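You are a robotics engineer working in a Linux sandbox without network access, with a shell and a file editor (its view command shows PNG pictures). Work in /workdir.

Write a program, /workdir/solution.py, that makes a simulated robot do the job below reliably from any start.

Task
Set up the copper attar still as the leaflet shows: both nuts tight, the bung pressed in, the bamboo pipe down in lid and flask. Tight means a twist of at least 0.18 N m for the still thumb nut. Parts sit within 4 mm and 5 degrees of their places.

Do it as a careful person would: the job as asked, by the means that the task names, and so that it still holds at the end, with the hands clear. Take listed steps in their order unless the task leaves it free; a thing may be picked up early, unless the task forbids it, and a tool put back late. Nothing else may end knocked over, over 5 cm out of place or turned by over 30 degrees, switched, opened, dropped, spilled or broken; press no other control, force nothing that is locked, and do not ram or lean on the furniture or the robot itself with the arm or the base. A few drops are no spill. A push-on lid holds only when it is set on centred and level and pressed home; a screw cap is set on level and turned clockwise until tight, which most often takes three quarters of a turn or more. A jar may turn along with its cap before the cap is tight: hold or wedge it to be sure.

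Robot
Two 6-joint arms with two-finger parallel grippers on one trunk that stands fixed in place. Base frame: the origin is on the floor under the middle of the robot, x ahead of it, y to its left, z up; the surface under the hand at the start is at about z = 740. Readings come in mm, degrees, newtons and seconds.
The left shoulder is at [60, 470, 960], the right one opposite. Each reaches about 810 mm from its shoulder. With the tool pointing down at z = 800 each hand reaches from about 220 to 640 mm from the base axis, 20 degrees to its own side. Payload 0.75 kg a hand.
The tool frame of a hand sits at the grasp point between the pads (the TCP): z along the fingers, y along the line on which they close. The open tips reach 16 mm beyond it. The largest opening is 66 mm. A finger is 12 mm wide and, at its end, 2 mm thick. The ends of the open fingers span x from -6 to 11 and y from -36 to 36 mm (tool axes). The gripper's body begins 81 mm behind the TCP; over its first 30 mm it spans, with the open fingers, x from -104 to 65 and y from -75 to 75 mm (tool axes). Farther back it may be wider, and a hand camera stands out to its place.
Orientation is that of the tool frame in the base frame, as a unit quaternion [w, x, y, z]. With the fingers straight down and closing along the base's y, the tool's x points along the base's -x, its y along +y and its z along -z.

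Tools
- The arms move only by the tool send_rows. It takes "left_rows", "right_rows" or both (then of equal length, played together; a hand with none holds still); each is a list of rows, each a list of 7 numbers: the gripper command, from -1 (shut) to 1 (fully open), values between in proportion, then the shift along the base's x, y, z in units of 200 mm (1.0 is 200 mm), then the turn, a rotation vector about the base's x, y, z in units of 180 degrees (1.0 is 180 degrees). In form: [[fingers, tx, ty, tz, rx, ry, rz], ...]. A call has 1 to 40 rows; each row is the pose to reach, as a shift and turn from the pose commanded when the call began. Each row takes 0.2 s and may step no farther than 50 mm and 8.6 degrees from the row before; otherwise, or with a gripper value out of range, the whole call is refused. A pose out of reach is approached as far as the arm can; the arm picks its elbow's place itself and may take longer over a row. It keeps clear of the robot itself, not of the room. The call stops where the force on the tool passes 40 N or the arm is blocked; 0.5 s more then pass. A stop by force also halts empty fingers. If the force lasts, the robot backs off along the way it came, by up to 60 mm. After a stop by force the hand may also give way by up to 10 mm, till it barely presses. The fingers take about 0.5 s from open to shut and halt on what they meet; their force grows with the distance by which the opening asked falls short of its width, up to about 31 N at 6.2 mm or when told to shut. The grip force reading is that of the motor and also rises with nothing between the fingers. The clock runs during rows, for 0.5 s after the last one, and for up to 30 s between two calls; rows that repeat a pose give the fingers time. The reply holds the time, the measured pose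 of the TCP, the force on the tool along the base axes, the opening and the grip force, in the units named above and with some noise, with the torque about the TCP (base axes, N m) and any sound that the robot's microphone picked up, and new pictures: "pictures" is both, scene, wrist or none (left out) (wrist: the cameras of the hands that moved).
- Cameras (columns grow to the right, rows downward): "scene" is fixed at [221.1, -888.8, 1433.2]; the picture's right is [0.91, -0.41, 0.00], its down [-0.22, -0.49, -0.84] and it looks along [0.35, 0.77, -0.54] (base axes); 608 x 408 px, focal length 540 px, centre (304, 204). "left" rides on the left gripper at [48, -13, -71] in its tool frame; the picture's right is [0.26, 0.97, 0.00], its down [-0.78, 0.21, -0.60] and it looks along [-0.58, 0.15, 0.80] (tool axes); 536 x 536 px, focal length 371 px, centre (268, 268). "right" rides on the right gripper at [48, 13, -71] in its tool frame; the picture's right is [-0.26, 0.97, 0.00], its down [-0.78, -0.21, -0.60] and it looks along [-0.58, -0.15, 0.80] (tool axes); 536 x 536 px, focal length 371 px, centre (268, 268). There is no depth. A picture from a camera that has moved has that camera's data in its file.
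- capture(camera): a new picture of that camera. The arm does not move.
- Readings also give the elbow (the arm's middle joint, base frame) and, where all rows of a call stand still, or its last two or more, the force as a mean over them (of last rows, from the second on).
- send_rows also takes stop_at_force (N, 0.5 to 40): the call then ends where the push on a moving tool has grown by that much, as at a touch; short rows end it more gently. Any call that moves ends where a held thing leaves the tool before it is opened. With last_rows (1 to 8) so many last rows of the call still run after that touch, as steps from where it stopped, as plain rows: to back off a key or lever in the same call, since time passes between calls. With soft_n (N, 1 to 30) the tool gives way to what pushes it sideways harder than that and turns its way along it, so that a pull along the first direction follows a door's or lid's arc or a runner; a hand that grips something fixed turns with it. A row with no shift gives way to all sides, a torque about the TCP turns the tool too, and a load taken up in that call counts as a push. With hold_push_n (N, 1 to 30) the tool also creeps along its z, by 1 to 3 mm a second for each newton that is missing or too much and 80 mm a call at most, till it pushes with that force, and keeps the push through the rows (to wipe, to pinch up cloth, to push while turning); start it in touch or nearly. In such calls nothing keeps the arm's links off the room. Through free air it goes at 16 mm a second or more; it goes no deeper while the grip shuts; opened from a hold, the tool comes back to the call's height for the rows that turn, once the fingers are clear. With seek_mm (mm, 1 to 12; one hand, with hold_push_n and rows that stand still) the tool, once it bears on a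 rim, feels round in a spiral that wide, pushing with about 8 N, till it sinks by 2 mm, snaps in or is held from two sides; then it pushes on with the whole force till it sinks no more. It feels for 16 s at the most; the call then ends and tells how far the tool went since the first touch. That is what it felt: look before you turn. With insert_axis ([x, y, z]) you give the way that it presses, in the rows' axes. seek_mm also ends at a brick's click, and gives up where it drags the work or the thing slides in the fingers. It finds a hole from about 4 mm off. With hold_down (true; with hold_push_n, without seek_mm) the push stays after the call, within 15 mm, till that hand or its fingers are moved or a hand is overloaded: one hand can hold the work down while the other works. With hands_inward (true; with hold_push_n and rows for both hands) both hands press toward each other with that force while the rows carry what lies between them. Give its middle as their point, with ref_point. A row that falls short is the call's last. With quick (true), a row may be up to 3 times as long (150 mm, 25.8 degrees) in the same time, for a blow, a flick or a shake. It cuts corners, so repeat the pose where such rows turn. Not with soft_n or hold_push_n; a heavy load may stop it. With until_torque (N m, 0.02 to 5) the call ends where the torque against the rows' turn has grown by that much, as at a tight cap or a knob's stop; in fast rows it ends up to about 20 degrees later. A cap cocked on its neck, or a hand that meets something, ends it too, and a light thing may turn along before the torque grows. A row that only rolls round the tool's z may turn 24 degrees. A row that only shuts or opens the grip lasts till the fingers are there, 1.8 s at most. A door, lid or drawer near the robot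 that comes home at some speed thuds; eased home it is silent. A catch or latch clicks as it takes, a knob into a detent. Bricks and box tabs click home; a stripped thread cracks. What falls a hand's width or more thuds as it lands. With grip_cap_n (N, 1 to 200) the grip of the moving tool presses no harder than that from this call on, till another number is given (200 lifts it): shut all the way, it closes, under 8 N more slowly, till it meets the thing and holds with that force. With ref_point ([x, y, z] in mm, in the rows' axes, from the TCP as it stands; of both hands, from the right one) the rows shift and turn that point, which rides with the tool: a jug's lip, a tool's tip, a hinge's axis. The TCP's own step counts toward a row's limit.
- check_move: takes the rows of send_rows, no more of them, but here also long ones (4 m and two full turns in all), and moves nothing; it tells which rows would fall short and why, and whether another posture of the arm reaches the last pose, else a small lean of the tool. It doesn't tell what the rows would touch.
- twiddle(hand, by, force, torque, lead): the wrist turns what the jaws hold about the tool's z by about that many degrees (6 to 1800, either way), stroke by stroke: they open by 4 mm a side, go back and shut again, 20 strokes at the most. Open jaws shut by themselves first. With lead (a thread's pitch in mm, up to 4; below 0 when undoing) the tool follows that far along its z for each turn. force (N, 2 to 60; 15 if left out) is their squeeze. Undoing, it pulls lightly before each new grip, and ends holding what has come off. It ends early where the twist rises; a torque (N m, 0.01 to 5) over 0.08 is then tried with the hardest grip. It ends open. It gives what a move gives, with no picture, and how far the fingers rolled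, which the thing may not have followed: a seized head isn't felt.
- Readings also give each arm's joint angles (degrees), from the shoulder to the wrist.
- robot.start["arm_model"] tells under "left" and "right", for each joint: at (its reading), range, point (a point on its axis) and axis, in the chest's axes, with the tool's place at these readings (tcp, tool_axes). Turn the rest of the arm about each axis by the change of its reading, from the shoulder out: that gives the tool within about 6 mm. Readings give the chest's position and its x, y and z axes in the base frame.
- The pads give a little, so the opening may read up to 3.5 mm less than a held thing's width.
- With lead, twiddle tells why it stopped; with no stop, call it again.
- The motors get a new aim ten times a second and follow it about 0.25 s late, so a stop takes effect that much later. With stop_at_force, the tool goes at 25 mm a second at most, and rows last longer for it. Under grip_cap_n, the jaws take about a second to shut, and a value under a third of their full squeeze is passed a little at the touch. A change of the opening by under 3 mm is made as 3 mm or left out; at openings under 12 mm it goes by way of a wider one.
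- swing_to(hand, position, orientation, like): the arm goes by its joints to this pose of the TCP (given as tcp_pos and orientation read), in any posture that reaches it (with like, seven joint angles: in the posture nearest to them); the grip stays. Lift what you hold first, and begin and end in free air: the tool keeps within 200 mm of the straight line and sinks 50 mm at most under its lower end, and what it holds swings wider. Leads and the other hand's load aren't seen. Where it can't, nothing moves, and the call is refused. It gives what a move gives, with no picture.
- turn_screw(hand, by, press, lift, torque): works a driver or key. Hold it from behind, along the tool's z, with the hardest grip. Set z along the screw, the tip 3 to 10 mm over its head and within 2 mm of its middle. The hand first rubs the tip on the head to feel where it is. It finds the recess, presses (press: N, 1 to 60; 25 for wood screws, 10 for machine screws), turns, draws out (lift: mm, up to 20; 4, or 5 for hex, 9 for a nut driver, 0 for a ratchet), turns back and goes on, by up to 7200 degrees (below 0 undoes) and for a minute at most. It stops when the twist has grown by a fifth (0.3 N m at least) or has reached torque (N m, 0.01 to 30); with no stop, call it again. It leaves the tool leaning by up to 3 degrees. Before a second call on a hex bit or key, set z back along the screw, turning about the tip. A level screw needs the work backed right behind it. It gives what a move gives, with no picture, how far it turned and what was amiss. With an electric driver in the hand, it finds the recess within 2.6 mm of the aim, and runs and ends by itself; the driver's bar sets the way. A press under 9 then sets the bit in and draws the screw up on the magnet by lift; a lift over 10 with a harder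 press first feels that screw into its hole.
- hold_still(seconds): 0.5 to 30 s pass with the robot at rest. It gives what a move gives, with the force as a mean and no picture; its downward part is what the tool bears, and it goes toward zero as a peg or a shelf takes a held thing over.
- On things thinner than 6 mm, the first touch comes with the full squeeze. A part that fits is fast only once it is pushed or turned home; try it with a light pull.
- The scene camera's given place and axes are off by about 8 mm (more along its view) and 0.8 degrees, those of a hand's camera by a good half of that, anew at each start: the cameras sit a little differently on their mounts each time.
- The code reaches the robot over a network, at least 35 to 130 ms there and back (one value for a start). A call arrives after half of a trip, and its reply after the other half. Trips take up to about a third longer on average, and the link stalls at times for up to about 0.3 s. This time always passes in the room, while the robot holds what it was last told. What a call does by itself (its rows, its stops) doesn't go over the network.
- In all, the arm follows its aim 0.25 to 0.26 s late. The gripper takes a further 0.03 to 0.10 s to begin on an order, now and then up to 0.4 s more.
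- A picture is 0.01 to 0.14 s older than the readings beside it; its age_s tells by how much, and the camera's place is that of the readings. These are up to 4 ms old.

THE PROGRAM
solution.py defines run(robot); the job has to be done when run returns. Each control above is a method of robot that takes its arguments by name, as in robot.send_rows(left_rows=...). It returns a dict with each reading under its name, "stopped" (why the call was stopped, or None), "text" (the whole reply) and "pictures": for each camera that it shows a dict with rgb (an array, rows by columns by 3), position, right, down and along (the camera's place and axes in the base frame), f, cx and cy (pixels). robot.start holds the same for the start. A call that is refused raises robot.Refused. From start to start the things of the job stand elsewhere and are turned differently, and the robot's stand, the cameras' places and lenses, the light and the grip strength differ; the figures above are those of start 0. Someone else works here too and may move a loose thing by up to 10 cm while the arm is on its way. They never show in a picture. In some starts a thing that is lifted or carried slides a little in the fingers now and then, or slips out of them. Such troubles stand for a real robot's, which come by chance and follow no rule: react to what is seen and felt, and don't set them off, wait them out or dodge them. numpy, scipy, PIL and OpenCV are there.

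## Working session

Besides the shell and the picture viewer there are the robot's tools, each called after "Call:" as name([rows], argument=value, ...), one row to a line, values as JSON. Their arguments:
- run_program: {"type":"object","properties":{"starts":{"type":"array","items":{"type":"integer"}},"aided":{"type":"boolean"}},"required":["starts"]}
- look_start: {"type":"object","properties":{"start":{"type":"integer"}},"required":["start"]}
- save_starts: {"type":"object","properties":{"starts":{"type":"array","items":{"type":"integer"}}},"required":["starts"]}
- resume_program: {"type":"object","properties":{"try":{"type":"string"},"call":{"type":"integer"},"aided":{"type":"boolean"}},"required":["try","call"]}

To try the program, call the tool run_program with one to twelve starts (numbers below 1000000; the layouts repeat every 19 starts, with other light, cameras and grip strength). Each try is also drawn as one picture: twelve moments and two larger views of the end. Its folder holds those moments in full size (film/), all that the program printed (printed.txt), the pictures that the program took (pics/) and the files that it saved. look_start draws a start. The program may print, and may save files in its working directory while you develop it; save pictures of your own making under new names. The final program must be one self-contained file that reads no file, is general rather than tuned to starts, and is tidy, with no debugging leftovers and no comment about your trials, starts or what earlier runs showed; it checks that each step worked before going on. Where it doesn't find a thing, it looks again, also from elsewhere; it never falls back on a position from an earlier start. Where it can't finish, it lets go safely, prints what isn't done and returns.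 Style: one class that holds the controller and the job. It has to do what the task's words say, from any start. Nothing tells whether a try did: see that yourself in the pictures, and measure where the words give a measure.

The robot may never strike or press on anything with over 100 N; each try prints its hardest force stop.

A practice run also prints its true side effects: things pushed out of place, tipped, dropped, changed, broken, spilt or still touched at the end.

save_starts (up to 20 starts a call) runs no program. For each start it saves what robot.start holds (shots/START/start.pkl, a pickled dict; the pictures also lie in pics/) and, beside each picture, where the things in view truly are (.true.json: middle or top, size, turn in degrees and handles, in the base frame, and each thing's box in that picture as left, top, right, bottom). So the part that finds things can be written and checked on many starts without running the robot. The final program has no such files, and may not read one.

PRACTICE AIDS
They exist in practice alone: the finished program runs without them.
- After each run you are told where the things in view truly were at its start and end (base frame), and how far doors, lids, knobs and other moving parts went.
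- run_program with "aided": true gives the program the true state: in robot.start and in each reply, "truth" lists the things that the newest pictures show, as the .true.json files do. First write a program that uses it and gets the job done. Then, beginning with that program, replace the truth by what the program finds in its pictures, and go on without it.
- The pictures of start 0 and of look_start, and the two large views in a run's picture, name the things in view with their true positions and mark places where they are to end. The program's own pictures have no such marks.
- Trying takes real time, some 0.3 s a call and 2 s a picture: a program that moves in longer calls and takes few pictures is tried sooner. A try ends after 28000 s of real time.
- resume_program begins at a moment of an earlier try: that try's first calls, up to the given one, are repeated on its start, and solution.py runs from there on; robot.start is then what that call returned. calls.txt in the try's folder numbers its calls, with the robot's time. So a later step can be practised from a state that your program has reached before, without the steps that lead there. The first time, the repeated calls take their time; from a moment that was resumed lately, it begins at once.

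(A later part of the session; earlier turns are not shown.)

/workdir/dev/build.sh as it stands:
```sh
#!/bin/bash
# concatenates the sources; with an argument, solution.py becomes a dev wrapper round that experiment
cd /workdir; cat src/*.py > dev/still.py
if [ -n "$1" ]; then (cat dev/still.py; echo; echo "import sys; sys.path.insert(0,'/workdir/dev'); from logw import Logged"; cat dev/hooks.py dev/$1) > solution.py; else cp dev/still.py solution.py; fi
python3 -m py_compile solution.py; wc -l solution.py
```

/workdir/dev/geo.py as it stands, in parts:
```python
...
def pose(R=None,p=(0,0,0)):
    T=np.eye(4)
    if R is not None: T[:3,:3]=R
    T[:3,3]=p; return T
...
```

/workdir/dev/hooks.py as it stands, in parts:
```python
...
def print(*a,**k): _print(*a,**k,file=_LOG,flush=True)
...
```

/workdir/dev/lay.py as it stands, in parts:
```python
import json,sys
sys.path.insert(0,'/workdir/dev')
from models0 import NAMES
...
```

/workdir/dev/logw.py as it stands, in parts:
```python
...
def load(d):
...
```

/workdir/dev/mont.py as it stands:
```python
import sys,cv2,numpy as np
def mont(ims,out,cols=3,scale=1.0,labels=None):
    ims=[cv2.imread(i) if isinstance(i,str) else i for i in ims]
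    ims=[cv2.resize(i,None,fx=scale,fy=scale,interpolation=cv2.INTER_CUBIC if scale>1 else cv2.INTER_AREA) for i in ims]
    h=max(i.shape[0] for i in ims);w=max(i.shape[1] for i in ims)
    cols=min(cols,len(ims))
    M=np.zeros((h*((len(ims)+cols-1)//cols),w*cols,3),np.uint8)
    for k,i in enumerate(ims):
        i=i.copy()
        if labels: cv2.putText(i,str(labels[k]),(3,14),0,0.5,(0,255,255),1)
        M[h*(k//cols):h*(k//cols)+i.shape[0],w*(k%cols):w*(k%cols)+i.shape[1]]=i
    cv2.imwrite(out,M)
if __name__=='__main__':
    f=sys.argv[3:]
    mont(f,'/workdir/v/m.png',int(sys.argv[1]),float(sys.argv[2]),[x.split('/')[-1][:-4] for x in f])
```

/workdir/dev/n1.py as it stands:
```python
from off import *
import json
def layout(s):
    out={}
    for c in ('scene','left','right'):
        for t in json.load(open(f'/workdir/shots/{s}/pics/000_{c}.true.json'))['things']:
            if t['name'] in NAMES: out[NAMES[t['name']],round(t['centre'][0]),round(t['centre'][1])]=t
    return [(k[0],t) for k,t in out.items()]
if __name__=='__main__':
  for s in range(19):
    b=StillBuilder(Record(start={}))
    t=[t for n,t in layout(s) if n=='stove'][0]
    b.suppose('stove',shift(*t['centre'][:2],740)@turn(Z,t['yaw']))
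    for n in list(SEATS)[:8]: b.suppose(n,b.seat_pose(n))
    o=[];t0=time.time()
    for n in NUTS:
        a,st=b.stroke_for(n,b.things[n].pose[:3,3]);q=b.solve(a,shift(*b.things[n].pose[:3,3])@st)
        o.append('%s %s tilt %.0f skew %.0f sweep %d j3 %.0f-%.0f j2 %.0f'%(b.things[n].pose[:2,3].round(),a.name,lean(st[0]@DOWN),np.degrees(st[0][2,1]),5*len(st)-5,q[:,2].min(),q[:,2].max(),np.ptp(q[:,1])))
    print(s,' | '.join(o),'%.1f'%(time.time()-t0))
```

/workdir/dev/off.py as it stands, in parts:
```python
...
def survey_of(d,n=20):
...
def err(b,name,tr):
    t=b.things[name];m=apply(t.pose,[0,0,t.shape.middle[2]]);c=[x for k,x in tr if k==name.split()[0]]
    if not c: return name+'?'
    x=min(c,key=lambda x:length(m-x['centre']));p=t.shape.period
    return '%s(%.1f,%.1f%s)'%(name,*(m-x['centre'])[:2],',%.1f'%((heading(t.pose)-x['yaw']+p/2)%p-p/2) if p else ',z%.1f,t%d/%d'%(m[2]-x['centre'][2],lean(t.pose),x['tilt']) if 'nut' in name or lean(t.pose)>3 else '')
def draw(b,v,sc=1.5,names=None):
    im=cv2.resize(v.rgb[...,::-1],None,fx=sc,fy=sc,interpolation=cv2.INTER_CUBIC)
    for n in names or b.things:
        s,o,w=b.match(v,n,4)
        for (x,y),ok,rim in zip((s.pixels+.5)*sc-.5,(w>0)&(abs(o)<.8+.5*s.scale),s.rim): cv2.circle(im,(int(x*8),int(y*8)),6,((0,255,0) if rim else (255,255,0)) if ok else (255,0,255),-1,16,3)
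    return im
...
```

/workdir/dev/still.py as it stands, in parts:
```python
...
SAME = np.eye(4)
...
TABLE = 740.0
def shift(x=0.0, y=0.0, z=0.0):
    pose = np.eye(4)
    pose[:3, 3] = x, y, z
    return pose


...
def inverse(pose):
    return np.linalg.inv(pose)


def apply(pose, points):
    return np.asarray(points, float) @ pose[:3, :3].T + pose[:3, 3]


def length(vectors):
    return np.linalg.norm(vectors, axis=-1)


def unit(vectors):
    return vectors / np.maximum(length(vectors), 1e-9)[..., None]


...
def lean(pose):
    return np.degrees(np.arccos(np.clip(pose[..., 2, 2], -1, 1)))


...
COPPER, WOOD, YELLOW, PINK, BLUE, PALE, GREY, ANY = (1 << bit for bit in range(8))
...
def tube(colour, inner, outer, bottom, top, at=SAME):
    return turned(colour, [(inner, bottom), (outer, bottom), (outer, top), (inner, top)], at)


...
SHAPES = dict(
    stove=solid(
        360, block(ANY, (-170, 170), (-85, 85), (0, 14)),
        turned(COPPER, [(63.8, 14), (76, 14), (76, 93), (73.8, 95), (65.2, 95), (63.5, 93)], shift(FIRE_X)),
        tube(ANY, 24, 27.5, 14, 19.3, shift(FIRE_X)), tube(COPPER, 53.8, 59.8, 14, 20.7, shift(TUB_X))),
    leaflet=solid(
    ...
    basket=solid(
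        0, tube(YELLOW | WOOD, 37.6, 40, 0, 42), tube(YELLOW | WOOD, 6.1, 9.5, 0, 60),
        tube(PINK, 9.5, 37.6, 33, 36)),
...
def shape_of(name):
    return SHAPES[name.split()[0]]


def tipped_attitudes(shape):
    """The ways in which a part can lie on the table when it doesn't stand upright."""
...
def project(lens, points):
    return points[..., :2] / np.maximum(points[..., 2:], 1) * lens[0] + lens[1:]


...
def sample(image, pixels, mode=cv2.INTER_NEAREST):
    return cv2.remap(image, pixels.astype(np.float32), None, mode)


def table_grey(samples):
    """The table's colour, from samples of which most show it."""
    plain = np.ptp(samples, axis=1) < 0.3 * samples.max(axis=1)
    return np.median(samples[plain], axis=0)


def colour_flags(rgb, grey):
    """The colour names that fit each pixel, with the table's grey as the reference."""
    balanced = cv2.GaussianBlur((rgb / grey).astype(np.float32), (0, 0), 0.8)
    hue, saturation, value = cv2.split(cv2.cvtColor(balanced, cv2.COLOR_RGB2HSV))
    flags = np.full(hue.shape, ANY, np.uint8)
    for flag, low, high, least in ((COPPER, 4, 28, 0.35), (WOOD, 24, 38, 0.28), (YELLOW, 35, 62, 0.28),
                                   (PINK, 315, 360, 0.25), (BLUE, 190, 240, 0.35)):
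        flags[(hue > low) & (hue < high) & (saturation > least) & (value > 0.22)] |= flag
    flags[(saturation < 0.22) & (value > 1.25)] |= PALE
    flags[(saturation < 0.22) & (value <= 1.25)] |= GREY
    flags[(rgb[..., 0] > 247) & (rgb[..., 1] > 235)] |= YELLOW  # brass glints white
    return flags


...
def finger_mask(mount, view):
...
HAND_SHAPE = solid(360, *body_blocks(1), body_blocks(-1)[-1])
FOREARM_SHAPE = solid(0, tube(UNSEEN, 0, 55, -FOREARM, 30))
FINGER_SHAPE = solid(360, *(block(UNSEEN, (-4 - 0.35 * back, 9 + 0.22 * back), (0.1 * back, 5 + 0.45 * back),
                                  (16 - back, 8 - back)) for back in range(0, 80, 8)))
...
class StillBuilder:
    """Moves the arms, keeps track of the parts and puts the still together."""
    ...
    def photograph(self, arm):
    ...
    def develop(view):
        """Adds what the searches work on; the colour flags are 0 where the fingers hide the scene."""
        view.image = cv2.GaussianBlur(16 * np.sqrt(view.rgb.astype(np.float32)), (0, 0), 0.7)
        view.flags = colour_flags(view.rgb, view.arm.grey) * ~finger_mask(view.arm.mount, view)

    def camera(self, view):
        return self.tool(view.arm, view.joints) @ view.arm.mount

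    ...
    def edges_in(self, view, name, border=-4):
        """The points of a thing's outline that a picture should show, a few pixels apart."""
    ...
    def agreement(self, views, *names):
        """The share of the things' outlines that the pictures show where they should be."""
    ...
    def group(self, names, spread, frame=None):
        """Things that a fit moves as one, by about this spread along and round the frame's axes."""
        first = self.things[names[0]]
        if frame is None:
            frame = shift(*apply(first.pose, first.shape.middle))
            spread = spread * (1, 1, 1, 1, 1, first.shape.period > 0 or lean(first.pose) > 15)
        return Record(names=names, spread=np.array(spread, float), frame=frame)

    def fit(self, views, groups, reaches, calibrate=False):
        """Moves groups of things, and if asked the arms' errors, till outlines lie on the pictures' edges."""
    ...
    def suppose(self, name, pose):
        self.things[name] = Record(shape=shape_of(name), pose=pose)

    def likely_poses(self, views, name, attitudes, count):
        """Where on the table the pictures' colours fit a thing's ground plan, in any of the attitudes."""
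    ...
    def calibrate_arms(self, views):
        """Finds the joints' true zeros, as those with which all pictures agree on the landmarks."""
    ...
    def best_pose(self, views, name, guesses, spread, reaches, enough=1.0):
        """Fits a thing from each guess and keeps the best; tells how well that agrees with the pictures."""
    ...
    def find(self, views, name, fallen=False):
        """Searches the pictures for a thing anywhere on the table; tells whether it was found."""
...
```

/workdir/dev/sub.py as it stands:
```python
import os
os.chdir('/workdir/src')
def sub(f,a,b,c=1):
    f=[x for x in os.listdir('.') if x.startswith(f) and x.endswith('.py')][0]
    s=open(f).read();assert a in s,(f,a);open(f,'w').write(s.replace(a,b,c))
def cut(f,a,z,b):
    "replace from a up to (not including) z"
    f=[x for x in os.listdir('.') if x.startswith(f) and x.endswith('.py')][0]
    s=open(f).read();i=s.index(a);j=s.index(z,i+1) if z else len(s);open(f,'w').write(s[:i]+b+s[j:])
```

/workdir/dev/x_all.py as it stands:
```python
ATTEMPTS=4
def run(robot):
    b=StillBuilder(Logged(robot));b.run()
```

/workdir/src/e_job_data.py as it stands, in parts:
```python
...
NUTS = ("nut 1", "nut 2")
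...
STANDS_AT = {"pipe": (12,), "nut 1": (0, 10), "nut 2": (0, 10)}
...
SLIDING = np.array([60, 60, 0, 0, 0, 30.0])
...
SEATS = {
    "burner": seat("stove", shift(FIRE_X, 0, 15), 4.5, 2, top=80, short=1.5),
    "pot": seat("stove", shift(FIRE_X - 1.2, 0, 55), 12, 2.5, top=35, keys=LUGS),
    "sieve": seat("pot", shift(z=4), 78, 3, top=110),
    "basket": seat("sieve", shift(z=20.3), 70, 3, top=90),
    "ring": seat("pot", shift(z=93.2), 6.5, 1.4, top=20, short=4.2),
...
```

View /workdir/runs/050_start72/film.png

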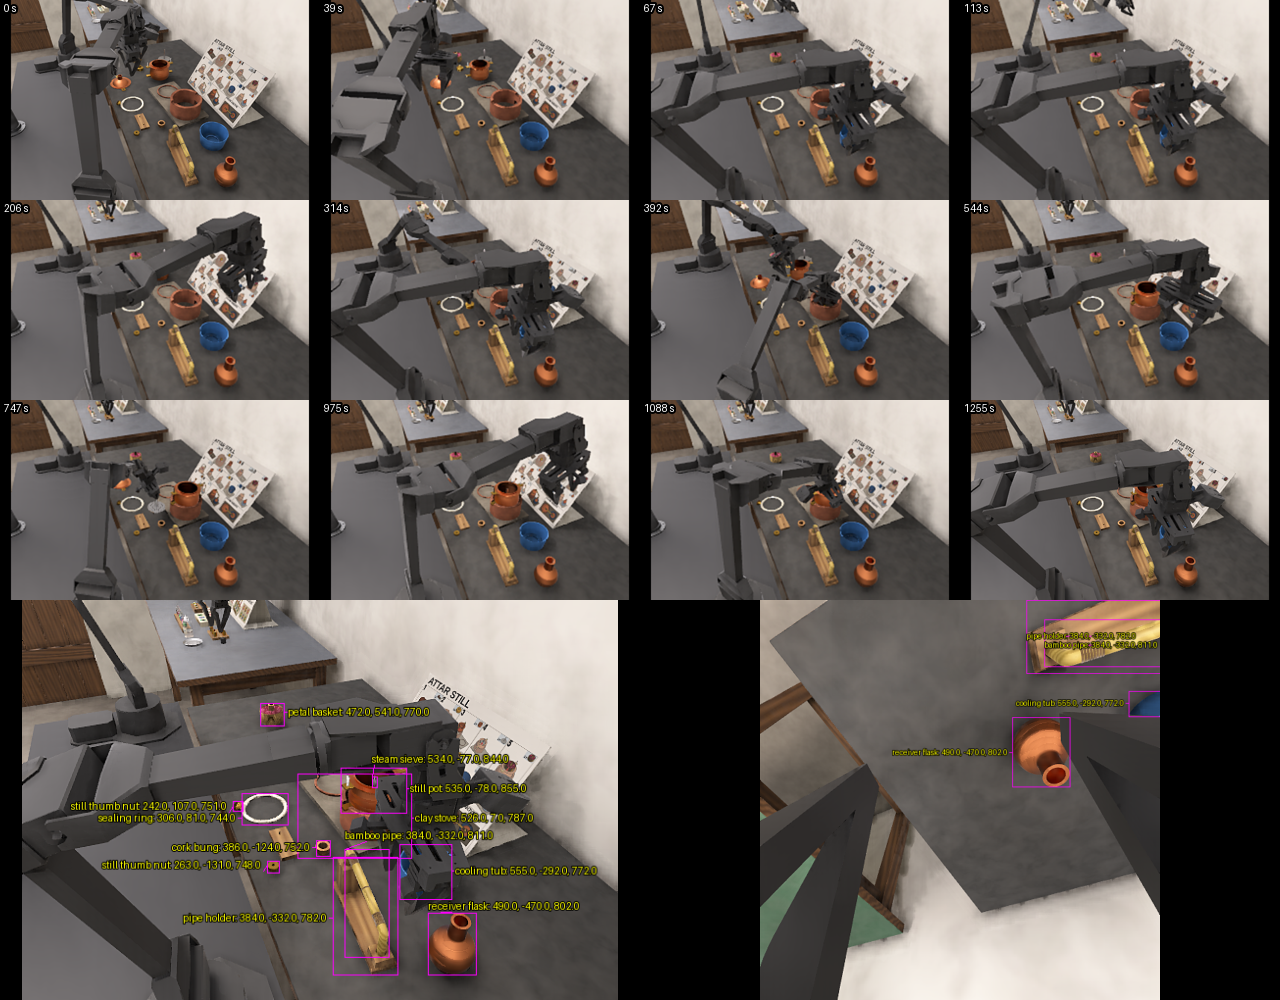

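```bash
cd /workdir/dev; head -c 900 ../runs/050_start72/dev.txt; cat > rv.py <<'E'
"views of a run between two calls, with the state saved under a tag"
from off import *
def views_of(d,tag,lo,hi):
    d='/workdir/runs/'+d;L=load(d);b=StillBuilder(Record(start=L[0][3]));s=pickle.load(open(d+'/state_%s.pkl'%tag,'rb'))
    for a,x in zip(b.arms,s['arms']): vars(a).update(x)
    for k,p in s['things'].items(): b.suppose(k,p)
    vars(b).update(s['rest']);views=[]
    for n,name,kw,r in L:
        if n>hi: break
        if name=='capture':
            if n>=lo:
                b.robot=Record(capture=lambda **k:r);v=b.photograph(b.arms[kw['camera']=='right']);v.n=n;views.append(v)
        elif 'left_tcp_pos' in r: b.reply=r
    return b,views
PAL={COPPER:(0,80,255),WOOD:(30,120,160),YELLOW:(0,255,255),PINK:(200,80,255),BLUE:(255,0,0),PALE:(255,255,255),GREY:(90,90,90)}
def flagpic(v):
    im=np.zeros(v.rgb.shape,np.uint8)
    for f in (GREY,PALE,COPPER,WOOD,YELLOW,PINK,BLUE): im[(v.flags&f)>0]=PAL[f]
    return im
E
cat > /tmp/a.py <<'E'
import sys; sys.path.insert(0,'/workdir/dev')
from rv import *
b,views=views_of('050_start72','insta_basket',402,450)
print(len(views),[a.grey for a in b.arms])
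for p in b.likely_poses(views,'basket',[SAME],8): print(p[:3,3])
b.suppose('basket',shift(472,541,740))
print(b.agreement(views,'basket'))
print(b.best_pose(views,'basket',[shift(472,541,740)],SLIDING,(8,4)),b.things['basket'].pose[:3,3])
vs=sorted(views,key=lambda v:-b.edges_in(v,'basket').count)[:3]
mont([draw(b,v,1) for v in vs]+[flagpic(v) for v in vs],'/workdir/v/m.png',3,1,[str(v.n) for v in vs]*2)
E
python3 /tmp/a.py
```

```text
== saved get_r_parts call 0 t=0 cpu 0
  find sieve False  
  find basket False  
  find lid False  
  find nut 2 True (270.4,71.2,737.9) lean 88
{'nut 1': '(270,-132,740)', 'nut 2': '(270,71,738)'} ['lid', 'basket', 'sieve', 'nut']

== saved insta_burner call 110 t=245 cpu 95
  misfit 489.9 z-15.0 t0.0
 plan burner left cost 12.9 tilt 4 w 17 at (463,406,740) lean 0 via(382,0)
  confirm#114 0.87 32.9/1.5 17.6/0.7 10.9/1.0 7.4/0.9 5.5/0.7 |  confirm#120 0.90 1.8/1.0 -0.1/0.5 |  gap 16.6
  burner [0.9, 0.9]  hold#126 (-0.8,0.0,-0.3,0.5,0.1,-0.0)
 22.3/0.6 11.1/0.3 3.7/1.8 | -0.5/0.8 -0.5/0.7 -0.3/1.0!4 | plan burner right cost 7.1 tilt 16 w 17 at (382,0,740) lean 0 
  confirm#144 0.93 33.8/4.0 18.1/1.2 10.4/0.6 6.6/1.1 |  confirm#149 0.95 3.0/1.6 1.5/1.5 0.9/0.5 0.4/0.5 |  gap 16.4
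  stove [0.85, 0.83]  burner [0.93, 0.83]  hold#163 (0.1,0.0,0.1,0.4,0.1,0.3)
 93.3/1.6 78.6/0.6 62.5/0.4 45.20 [array([129.5, 128. , 141.5]), array([109.,  97.,  89.])]
[144. 660. 740.]
[180. 624. 740.]
[484. 576. 740.]
[ 392. -400.  740.]
[208. 632. 740.]
[324. -88. 740.]
[224. -12. 740.]
[ 392. -260.  740.]
0.3726047358834244
0.7460364279920361 [478.10143131 541.70993848 740.        ]
```

View /workdir/v/m.png

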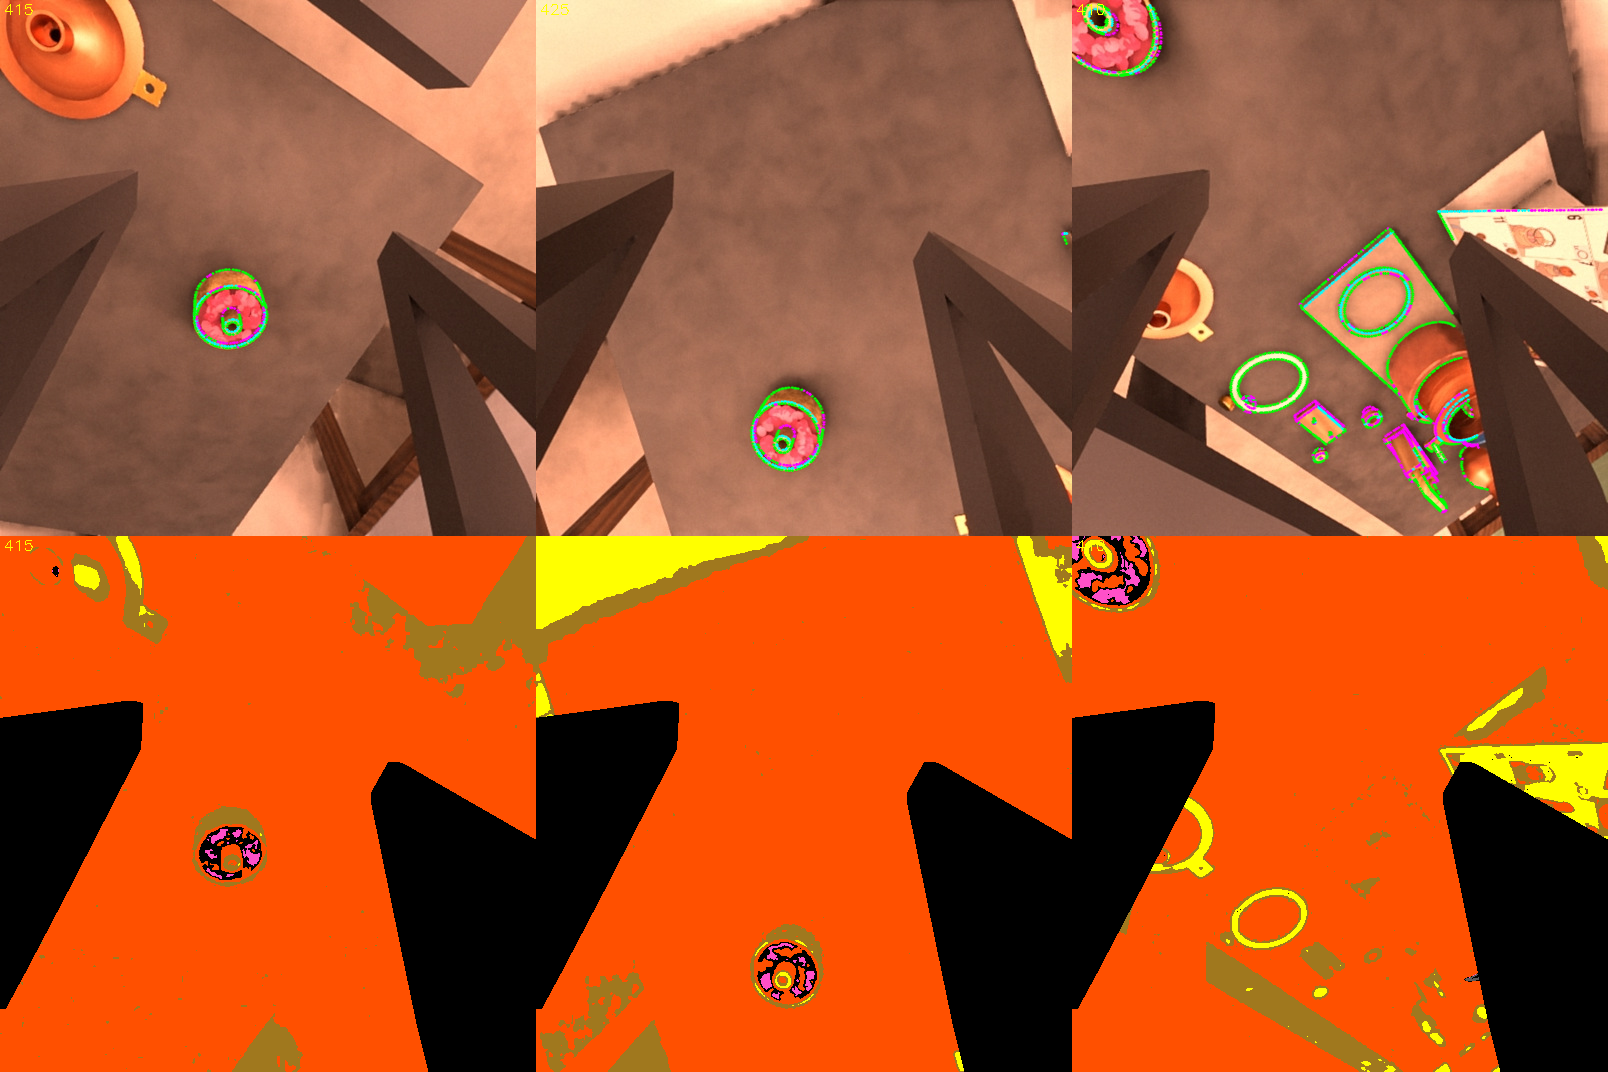

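```bash
cd /workdir/dev; python3 - <<'E'
from sub import *
cut('c_','def table_grey','def colour_flags','''def table_grey(samples):
    """The table's colour under a camera's cast, from samples of which most show it."""
    tints = unit(samples.astype(float))
    grey = np.median(samples, axis=0)
    for _ in range(3):
        apart = length(tints - unit(grey))
        grey = np.median(samples[apart <= np.median(apart)], axis=0)
    return grey


''')
E
bash build.sh x_all.py; cat > /tmp/a.py <<'E'
import sys; sys.path.insert(0,'/workdir/dev')
from rv import *
for d in sorted(glob.glob('/workdir/runs/0[45][09]_*')):
    d=os.path.basename(d)
    if d[:3] not in('049','050'): continue
    try: b,views=views_of(d,'insta_burner',0,62)
    except Exception as e: print(d,e);continue
    o=[]
    for arm in b.arms:
        own=[v for v in views if v.arm is arm][3:]
        table = [(x, y, TABLE) for x in range(260, 640, 12) for y in range(-560, 561, 12)]
        greys = np.vstack([sample(view.rgb * ~finger_mask(arm.mount, view)[..., None],project(view.lens, apply(inverse(b.camera(view)), table))[None])[0] for view in own])
        o.append('%s -> %s'%(arm.grey,table_grey(greys[greys.min(axis=1)>0])))
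    print(d,*o,flush=True)
E
python3 /tmp/a.py
```

```text
2039 solution.py
049_start41 [75. 78. 72.] -> [74. 77. 71.] [81. 77. 70.] -> [80. 76. 69.]
049_start44 [86. 87. 88.] -> [84. 86. 88.] [88. 90. 91.] -> [85.  86.5 89. ]
049_start45 [93. 90. 85.] -> [92. 90. 85.] [93. 93. 89.] -> [89. 89. 85.]
049_start46 [72. 77. 76.] -> [71. 76. 77.] [87. 86. 81.] -> [83. 84. 79.]
049_start47 [80. 75. 71.] -> [81. 76. 72.] [86. 83. 80.] -> [84. 81. 78.]
049_start48 [82. 75. 69.] -> [83. 76. 70.] [80. 77. 73.] -> [79. 75. 72.]
049_start50 [109. 103.  94.] -> [108. 102.  93.] [122. 115. 104.] -> [118. 112. 101.]
049_start51 [87. 85. 78.] -> [86. 84. 78.] [86. 82. 75.] -> [84. 80. 73.]
049_start52 [86. 86. 84.] -> [86. 86. 84.] [92. 85. 79.] -> [89. 82. 77.]
049_start54 [85. 85. 85.] -> [84. 85. 85.] [96. 95. 93.] -> [94. 94. 91.]
049_start55 [91. 89. 89.] -> [90. 89. 89.] [87. 84. 83.] -> [83. 81. 80.]
049_start56 [88. 85. 81.] -> [86. 83. 79.] [111. 100.  91.] -> [105.  95.  87.]
050_start57 [80. 81. 74.] -> [79. 81. 74.] [73. 75. 72.] -> [71. 73. 71.]
050_start65 [Errno 2] No such file or directory: '/workdir/runs/050_start65/state_insta_burner.pkl'
050_start67 [92. 90. 90.] -> [92. 91. 92.] [90. 87. 86.] -> [88. 86. 85.]
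050_start69 [83. 81. 79.] -> [81. 80. 77.] [82. 84. 83.] -> [80. 82. 81.]
050_start71 [85. 80. 74.] -> [84. 80. 73.] [84. 81. 72.] -> [82. 79. 70.]
050_start72 [129.5 128.  141.5] -> [149.  98.  77.] [109.  97.  89.] -> [109.  97.  89.]
050_start75 [87. 83. 80.] -> [84. 81. 78.] [86. 84. 80.] -> [83. 82. 78.]
050_start86 [ 94.  97. 102.] -> [ 93.  97. 103.] [114. 112. 111.] -> [112. 111. 110.]
050_start94 [87. 86. 81.] -> [84. 83. 79.] [73. 76. 74.] -> [70. 73. 72.]
```

```bash
cd /workdir/dev; python3 - <<'E'
from sub import *
sub('c_','''    balanced = cv2.GaussianBlur((rgb / grey).astype(np.float32), (0, 0), 0.8)
    hue, saturation, value = cv2.split(cv2.cvtColor(balanced, cv2.COLOR_RGB2HSV))
''','''    balanced = (rgb / grey).astype(np.float32)
    balanced = np.where(rgb > 247, balanced.max(axis=2, keepdims=True), balanced)  # overexposed channels
    hue, saturation, value = cv2.split(cv2.cvtColor(cv2.GaussianBlur(balanced, (0, 0), 0.8), cv2.COLOR_RGB2HSV))
''')
E
bash build.sh x_all.py; cat > ts.py <<'E'
"take_stock again on a run's first survey"
from rv import *
from n1 import layout
def stock(d):
    b,views,_=survey_of('/workdir/runs/'+d)
    b.calibrate_arms(views);b.things={}
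    for name in [n for n in SHAPES if n!='nut']: b.find(views,name)
    b.fit(views,[b.group([n],SLIDING) for n in b.things],(6,4,3),calibrate=True)
    for n in NUTS: b.find(views,n)
    return b,views
if __name__=='__main__':
  for d in sys.argv[1:]:
    b,views=stock(d);tr=layout(int(d.split('start')[1])%19)
    print(d,'missing',[n for n in ('stove',*SEATS) if n not in b.things],' '.join(err(b,n,tr)+'%.2f'%b.agreement(views,n) for n in b.things if n!='leaflet'),flush=True)
  vs=[views[k] for k in eval(os.environ.get('V','(10,11,12)'))]
  mont([draw(b,v,1) for v in vs]+[flagpic(v) for v in vs],'/workdir/v/m.png',3,1)
E
time python3 ts.py 050_start72
```

```text
2040 solution.py
050_start72 missing ['basket'] stove(7.7,0.3,0.1)0.89 pot(6.5,1.1,-0.1)0.82 lid(6.6,0.1,0.1)0.90 tub(8.0,-0.1)0.92 flask(9.2,-0.2)0.88 ring(7.4,-0.0)0.90 rack(8.0,-0.5,0.3)0.81 pipe(7.9,-0.5,0.3)0.77 sieve(6.3,0.8)0.87 holder(7.3,-0.3,0.1)0.69 burner(6.1,0.2)0.83 bung(7.9,0.2)0.70 nut 1(7.3,-0.6,z-0.1,t0/0)0.88 nut 2(7.7,-0.7,z-2.5,t50/47)0.79
real	0m33.899s
user	0m40.164s
sys	0m0.593s
```

View /workdir/v/m.png

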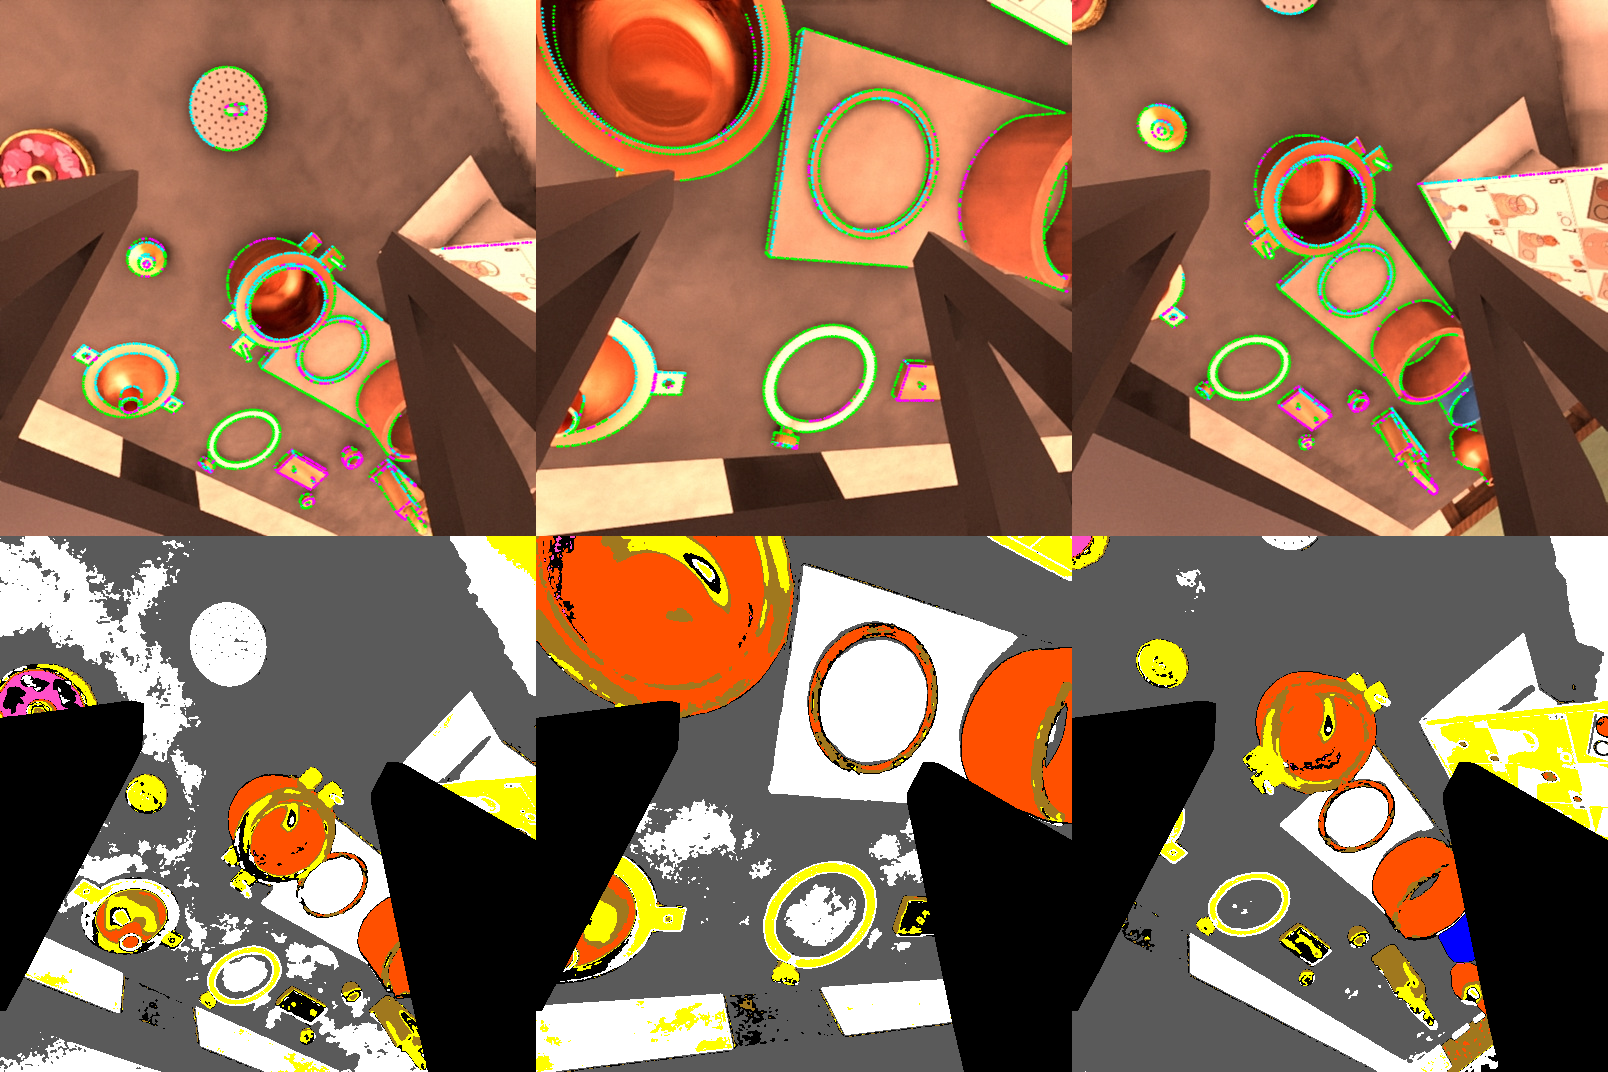

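```bash
cd /workdir/dev; cat > /tmp/a.py <<'E'
import sys; sys.path.insert(0,'/workdir/dev')
from ts import *
for d in sys.argv[1:]:
    b,views=stock(d);pickle.dump((b.arms,{n:t.pose for n,t in b.things.items()},[(v.arm.name,v.joints,v.gap,v.lens,v.rgb,v.blinds and [x.pose for x in v.blinds]) for v in views]),open('/tmp/sv_%s.pkl'%d,'wb'))
E
(python3 /tmp/a.py 050_start72 050_start67 050_start57 049_start50 &  python3 /tmp/a.py 050_start86 049_start56 049_start41 050_start65; wait)
cat > /tmp/b.py <<'E'
import sys; sys.path.insert(0,'/workdir/dev')
from ts import *
def cached(d):
    arms,th,vs=pickle.load(open('/tmp/sv_%s.pkl'%d,'rb'));b=StillBuilder(Record(start={}));b.arms=arms
    for n,p in th.items(): b.suppose(n,p)
    views=[Record(arm=arms[a=='right'],joints=q,gap=g,lens=l,rgb=rgb,distances={},blinds=[Record(shape=x,pose=p) for x,p in zip((FOREARM_SHAPE,HAND_SHAPE,FINGER_SHAPE,FINGER_SHAPE),bl)]) for a,q,g,l,rgb,bl in vs]
    for v in views: b.develop(v)
    return b,views
if __name__=='__main__':
  for f in sorted(glob.glob('/tmp/sv_*.pkl')):
    d=f[8:-4];b,views=cached(d);o=[]
    for n,t in layout(int(d.split('start')[1])%19):
        if n in('leaflet','stove','rack','holder'): continue
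        nm='nut 1' if n=='nut' else n
        P=b.likely_poses(views,nm,[shift(z=z) for z in STANDS_AT.get(nm,(0,))],30)
        r=[(k,length(p[:2,3]-t['centre'][:2])) for k,p in enumerate(P) if length(p[:2,3]-t['centre'][:2])<25]
        o.append('%s:%s'%(n,'%d(%d)'%r[0] if r else 'NONE'))
    print(d,*o,flush=True)
E
python3 /tmp/b.py
```

```text
049_start41 burner:0(3) pot:0(4) sieve:0(4) basket:0(3) ring:0(5) lid:0(3) tub:0(4) flask:0(5) pipe:0(5) nut:1(3) nut:0(7) bung:0(4)
049_start50 burner:0(6) pot:0(8) sieve:0(12) basket:0(15) ring:0(4) lid:0(6) tub:0(12) flask:0(15) pipe:0(9) nut:1(7) nut:0(7) bung:0(5)
049_start56 burner:0(2) pot:0(4) sieve:1(5) basket:0(3) ring:0(3) lid:0(2) tub:0(0) flask:0(4) pipe:0(2) nut:1(2) nut:0(3) bung:0(0)
050_start57 burner:0(4) pot:0(8) sieve:0(8) basket:0(5) ring:0(7) lid:0(5) tub:0(8) flask:0(7) pipe:0(7) nut:1(4) nut:0(6) bung:0(5)
050_start65 burner:0(8) pot:0(7) sieve:0(7) basket:0(6) ring:0(7) lid:0(5) tub:0(7) flask:0(4) pipe:0(7) nut:1(5) nut:0(6) bung:0(4)
050_start67 burner:0(2) pot:0(1) sieve:0(3) basket:0(2) ring:0(3) lid:0(4) tub:0(6) flask:0(8) pipe:0(5) nut:1(3) nut:0(5) bung:0(7)
050_start72 burner:0(7) pot:0(6) sieve:0(3) basket:3(21) ring:0(6) lid:0(8) tub:0(9) flask:0(10) pipe:0(8) nut:0(9) nut:1(6) bung:1(10)
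050_start86 burner:0(2) pot:0(1) sieve:0(3) basket:0(2) ring:0(3) lid:0(4) tub:0(6) flask:0(8) pipe:0(5) nut:1(3) nut:0(5) bung:0(7)
```

```bash
cd /workdir/dev; cp /tmp/b.py cv.py; python3 - <<'E'
from sub import *
sub('b_','0, tube(YELLOW | WOOD, 37.6, 40, 0, 42),','0, tube(YELLOW | WOOD | PINK, 37.6, 40, 0, 42),')
sub('c_','''(PINK, 315, 360, 0.25), (BLUE, 190, 240, 0.35)):
        flags[(hue > low) & (hue < high) & (saturation > least) & (value > 0.22)] |= flag''','''(PINK, -45, 4, 0.25), (BLUE, 190, 240, 0.35)):
        flags[((hue - low) % 360 < high - low) & (saturation > least) & (value > 0.22)] |= flag''')
E
bash build.sh x_all.py; python3 cv.py; cat > /tmp/a.py <<'E'
import sys; sys.path.insert(0,'/workdir/dev')
from rv import *
b,views=views_of('050_start67','insta_sieve',212,275)
print([v.n for v in views])
sh=shape_of('sieve');A=tipped_attitudes(sh);print(len(A),sorted(set(np.round([lean(a) for a in A]))))
del b.things['sieve']
for vs in (views[2:5],views[5:]):
  P=b.likely_poses(vs,'sieve',[SAME,*A],30)
  print([(np.round(apply(p,sh.middle)).tolist(),int(lean(p))) for p in P])
def score(v):
    l=apply(inverse(b.camera(v)),[632,214,765]);p=project(v.lens,l)
    return length(l)+1000*(sample(v.flags,p[None,None])[0,0]==0)
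vs=sorted(views,key=score)[:3]
mont([draw(b,v,1) for v in vs]+[flagpic(v) for v in vs],'/workdir/v/m.png',3,1,[str(v.n) for v in vs]*2)
E
python3 /tmp/a.py
```

```text
2040 solution.py
049_start41 burner:0(3) pot:0(4) sieve:0(4) basket:0(3) ring:0(5) lid:0(3) tub:0(4) flask:0(5) pipe:0(5) nut:1(3) nut:0(7) bung:0(4)
049_start50 burner:0(6) pot:0(8) sieve:0(12) basket:0(15) ring:0(4) lid:0(6) tub:0(12) flask:0(15) pipe:0(9) nut:1(7) nut:0(7) bung:0(5)
049_start56 burner:0(2) pot:0(4) sieve:1(5) basket:0(5) ring:0(3) lid:0(2) tub:0(0) flask:0(4) pipe:0(2) nut:1(2) nut:0(3) bung:0(0)
050_start57 burner:0(4) pot:0(8) sieve:0(8) basket:0(5) ring:0(7) lid:0(5) tub:0(8) flask:0(7) pipe:0(7) nut:1(4) nut:0(6) bung:0(5)
050_start65 burner:0(8) pot:0(7) sieve:0(7) basket:0(1) ring:0(7) lid:0(5) tub:0(7) flask:0(4) pipe:0(7) nut:1(5) nut:0(6) bung:0(4)
050_start67 burner:0(2) pot:0(1) sieve:0(3) basket:0(6) ring:0(3) lid:0(4) tub:0(6) flask:0(8) pipe:0(5) nut:1(3) nut:0(5) bung:0(7)
050_start72 burner:0(7) pot:0(6) sieve:0(3) basket:0(13) ring:0(6) lid:0(8) tub:0(9) flask:0(10) pipe:0(8) nut:0(9) nut:1(6) bung:1(10)
050_start86 burner:0(2) pot:0(1) sieve:0(3) basket:0(7) ring:0(3) lid:0(4) tub:0(6) flask:0(8) pipe:0(5) nut:1(3) nut:0(5) bung:0(7)
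[215, 217, 219, 221, 225, 229, 231, 233, 236, 238, 240, 242, 244, 246, 248, 253, 255, 257, 260, 262, 264, 266, 268, 270, 272]
24 [np.float64(119.0)]
[([876.0, -228.0, 764.0], 119), ([876.0, -204.0, 764.0], 119), ([876.0, -248.0, 764.0], 119), ([824.0, 12.0, 764.0], 119), ([784.0, 22.0, 764.0], 119), ([904.0, -132.0, 764.0], 119), ([864.0, 22.0, 764.0], 119), ([378.0, -102.0, 764.0], 119), ([820.0, -72.0, 764.0], 119), ([876.0, -152.0, 764.0], 119), ([880.0, -112.0, 786.0], 0), ([390.0, -2.0, 764.0], 119), ([938.0, -390.0, 764.0], 119), ([880.0, -332.0, 764.0], 119), ([728.0, 220.0, 786.0], 0), ([390.0, -150.0, 764.0], 119), ([396.0, -150.0, 764.0], 119), ([404.0, -130.0, 764.0], 119), ([850.0, 746.0, 764.0], 119), ([822.0, -30.0, 764.0], 119), ([684.0, 156.0, 764.0], 119), ([868.0, 56.0, 764.0], 119), ([702.0, 92.0, 764.0], 119), ([514.0, 670.0, 764.0], 119), ([924.0, -428.0, 764.0], 119), ([906.0, -344.0, 764.0], 119), ([910.0, -356.0, 764.0], 119), ([914.0, -422.0, 764.0], 119), ([914.0, -418.0, 764.0], 119), ([758.0, 54.0, 764.0], 119)]
[([536.0, -136.0, 786.0], 0), ([296.0, 752.0, 764.0], 119), ([296.0, 720.0, 764.0], 119), ([796.0, 644.0, 764.0], 119), ([486.0, 682.0, 764.0], 119), ([216.0, 584.0, 786.0], 0), ([728.0, 644.0, 764.0], 119), ([704.0, 644.0, 764.0], 119), ([668.0, 644.0, 764.0], 119), ([752.0, 644.0, 764.0], 119), ([294.0, 678.0, 764.0], 119), ([756.0, -100.0, 764.0], 119), ([270.0, -558.0, 764.0], 119), ([196.0, -576.0, 764.0], 119), ([760.0, -132.0, 764.0], 119), ([480.0, -168.0, 764.0], 119), ([270.0, -678.0, 764.0], 119), ([170.0, -626.0, 764.0], 119), ([262.0, -668.0, 764.0], 119), ([724.0, 748.0, 764.0], 119), ([636.0, 220.0, 764.0], 119), ([266.0, 690.0, 764.0], 119), ([746.0, -38.0, 764.0], 119), ([616.0, 212.0, 786.0], 0), ([874.0, -538.0, 764.0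], 119), ([216.0, 552.0, 786.0], 0), ([172.0, 624.0, 764.0], 119), ([276.0, 708.0, 764.0], 119), ([190.0, 506.0, 764.0], 119), ([474.0, -130.0, 764.0], 119)]
```

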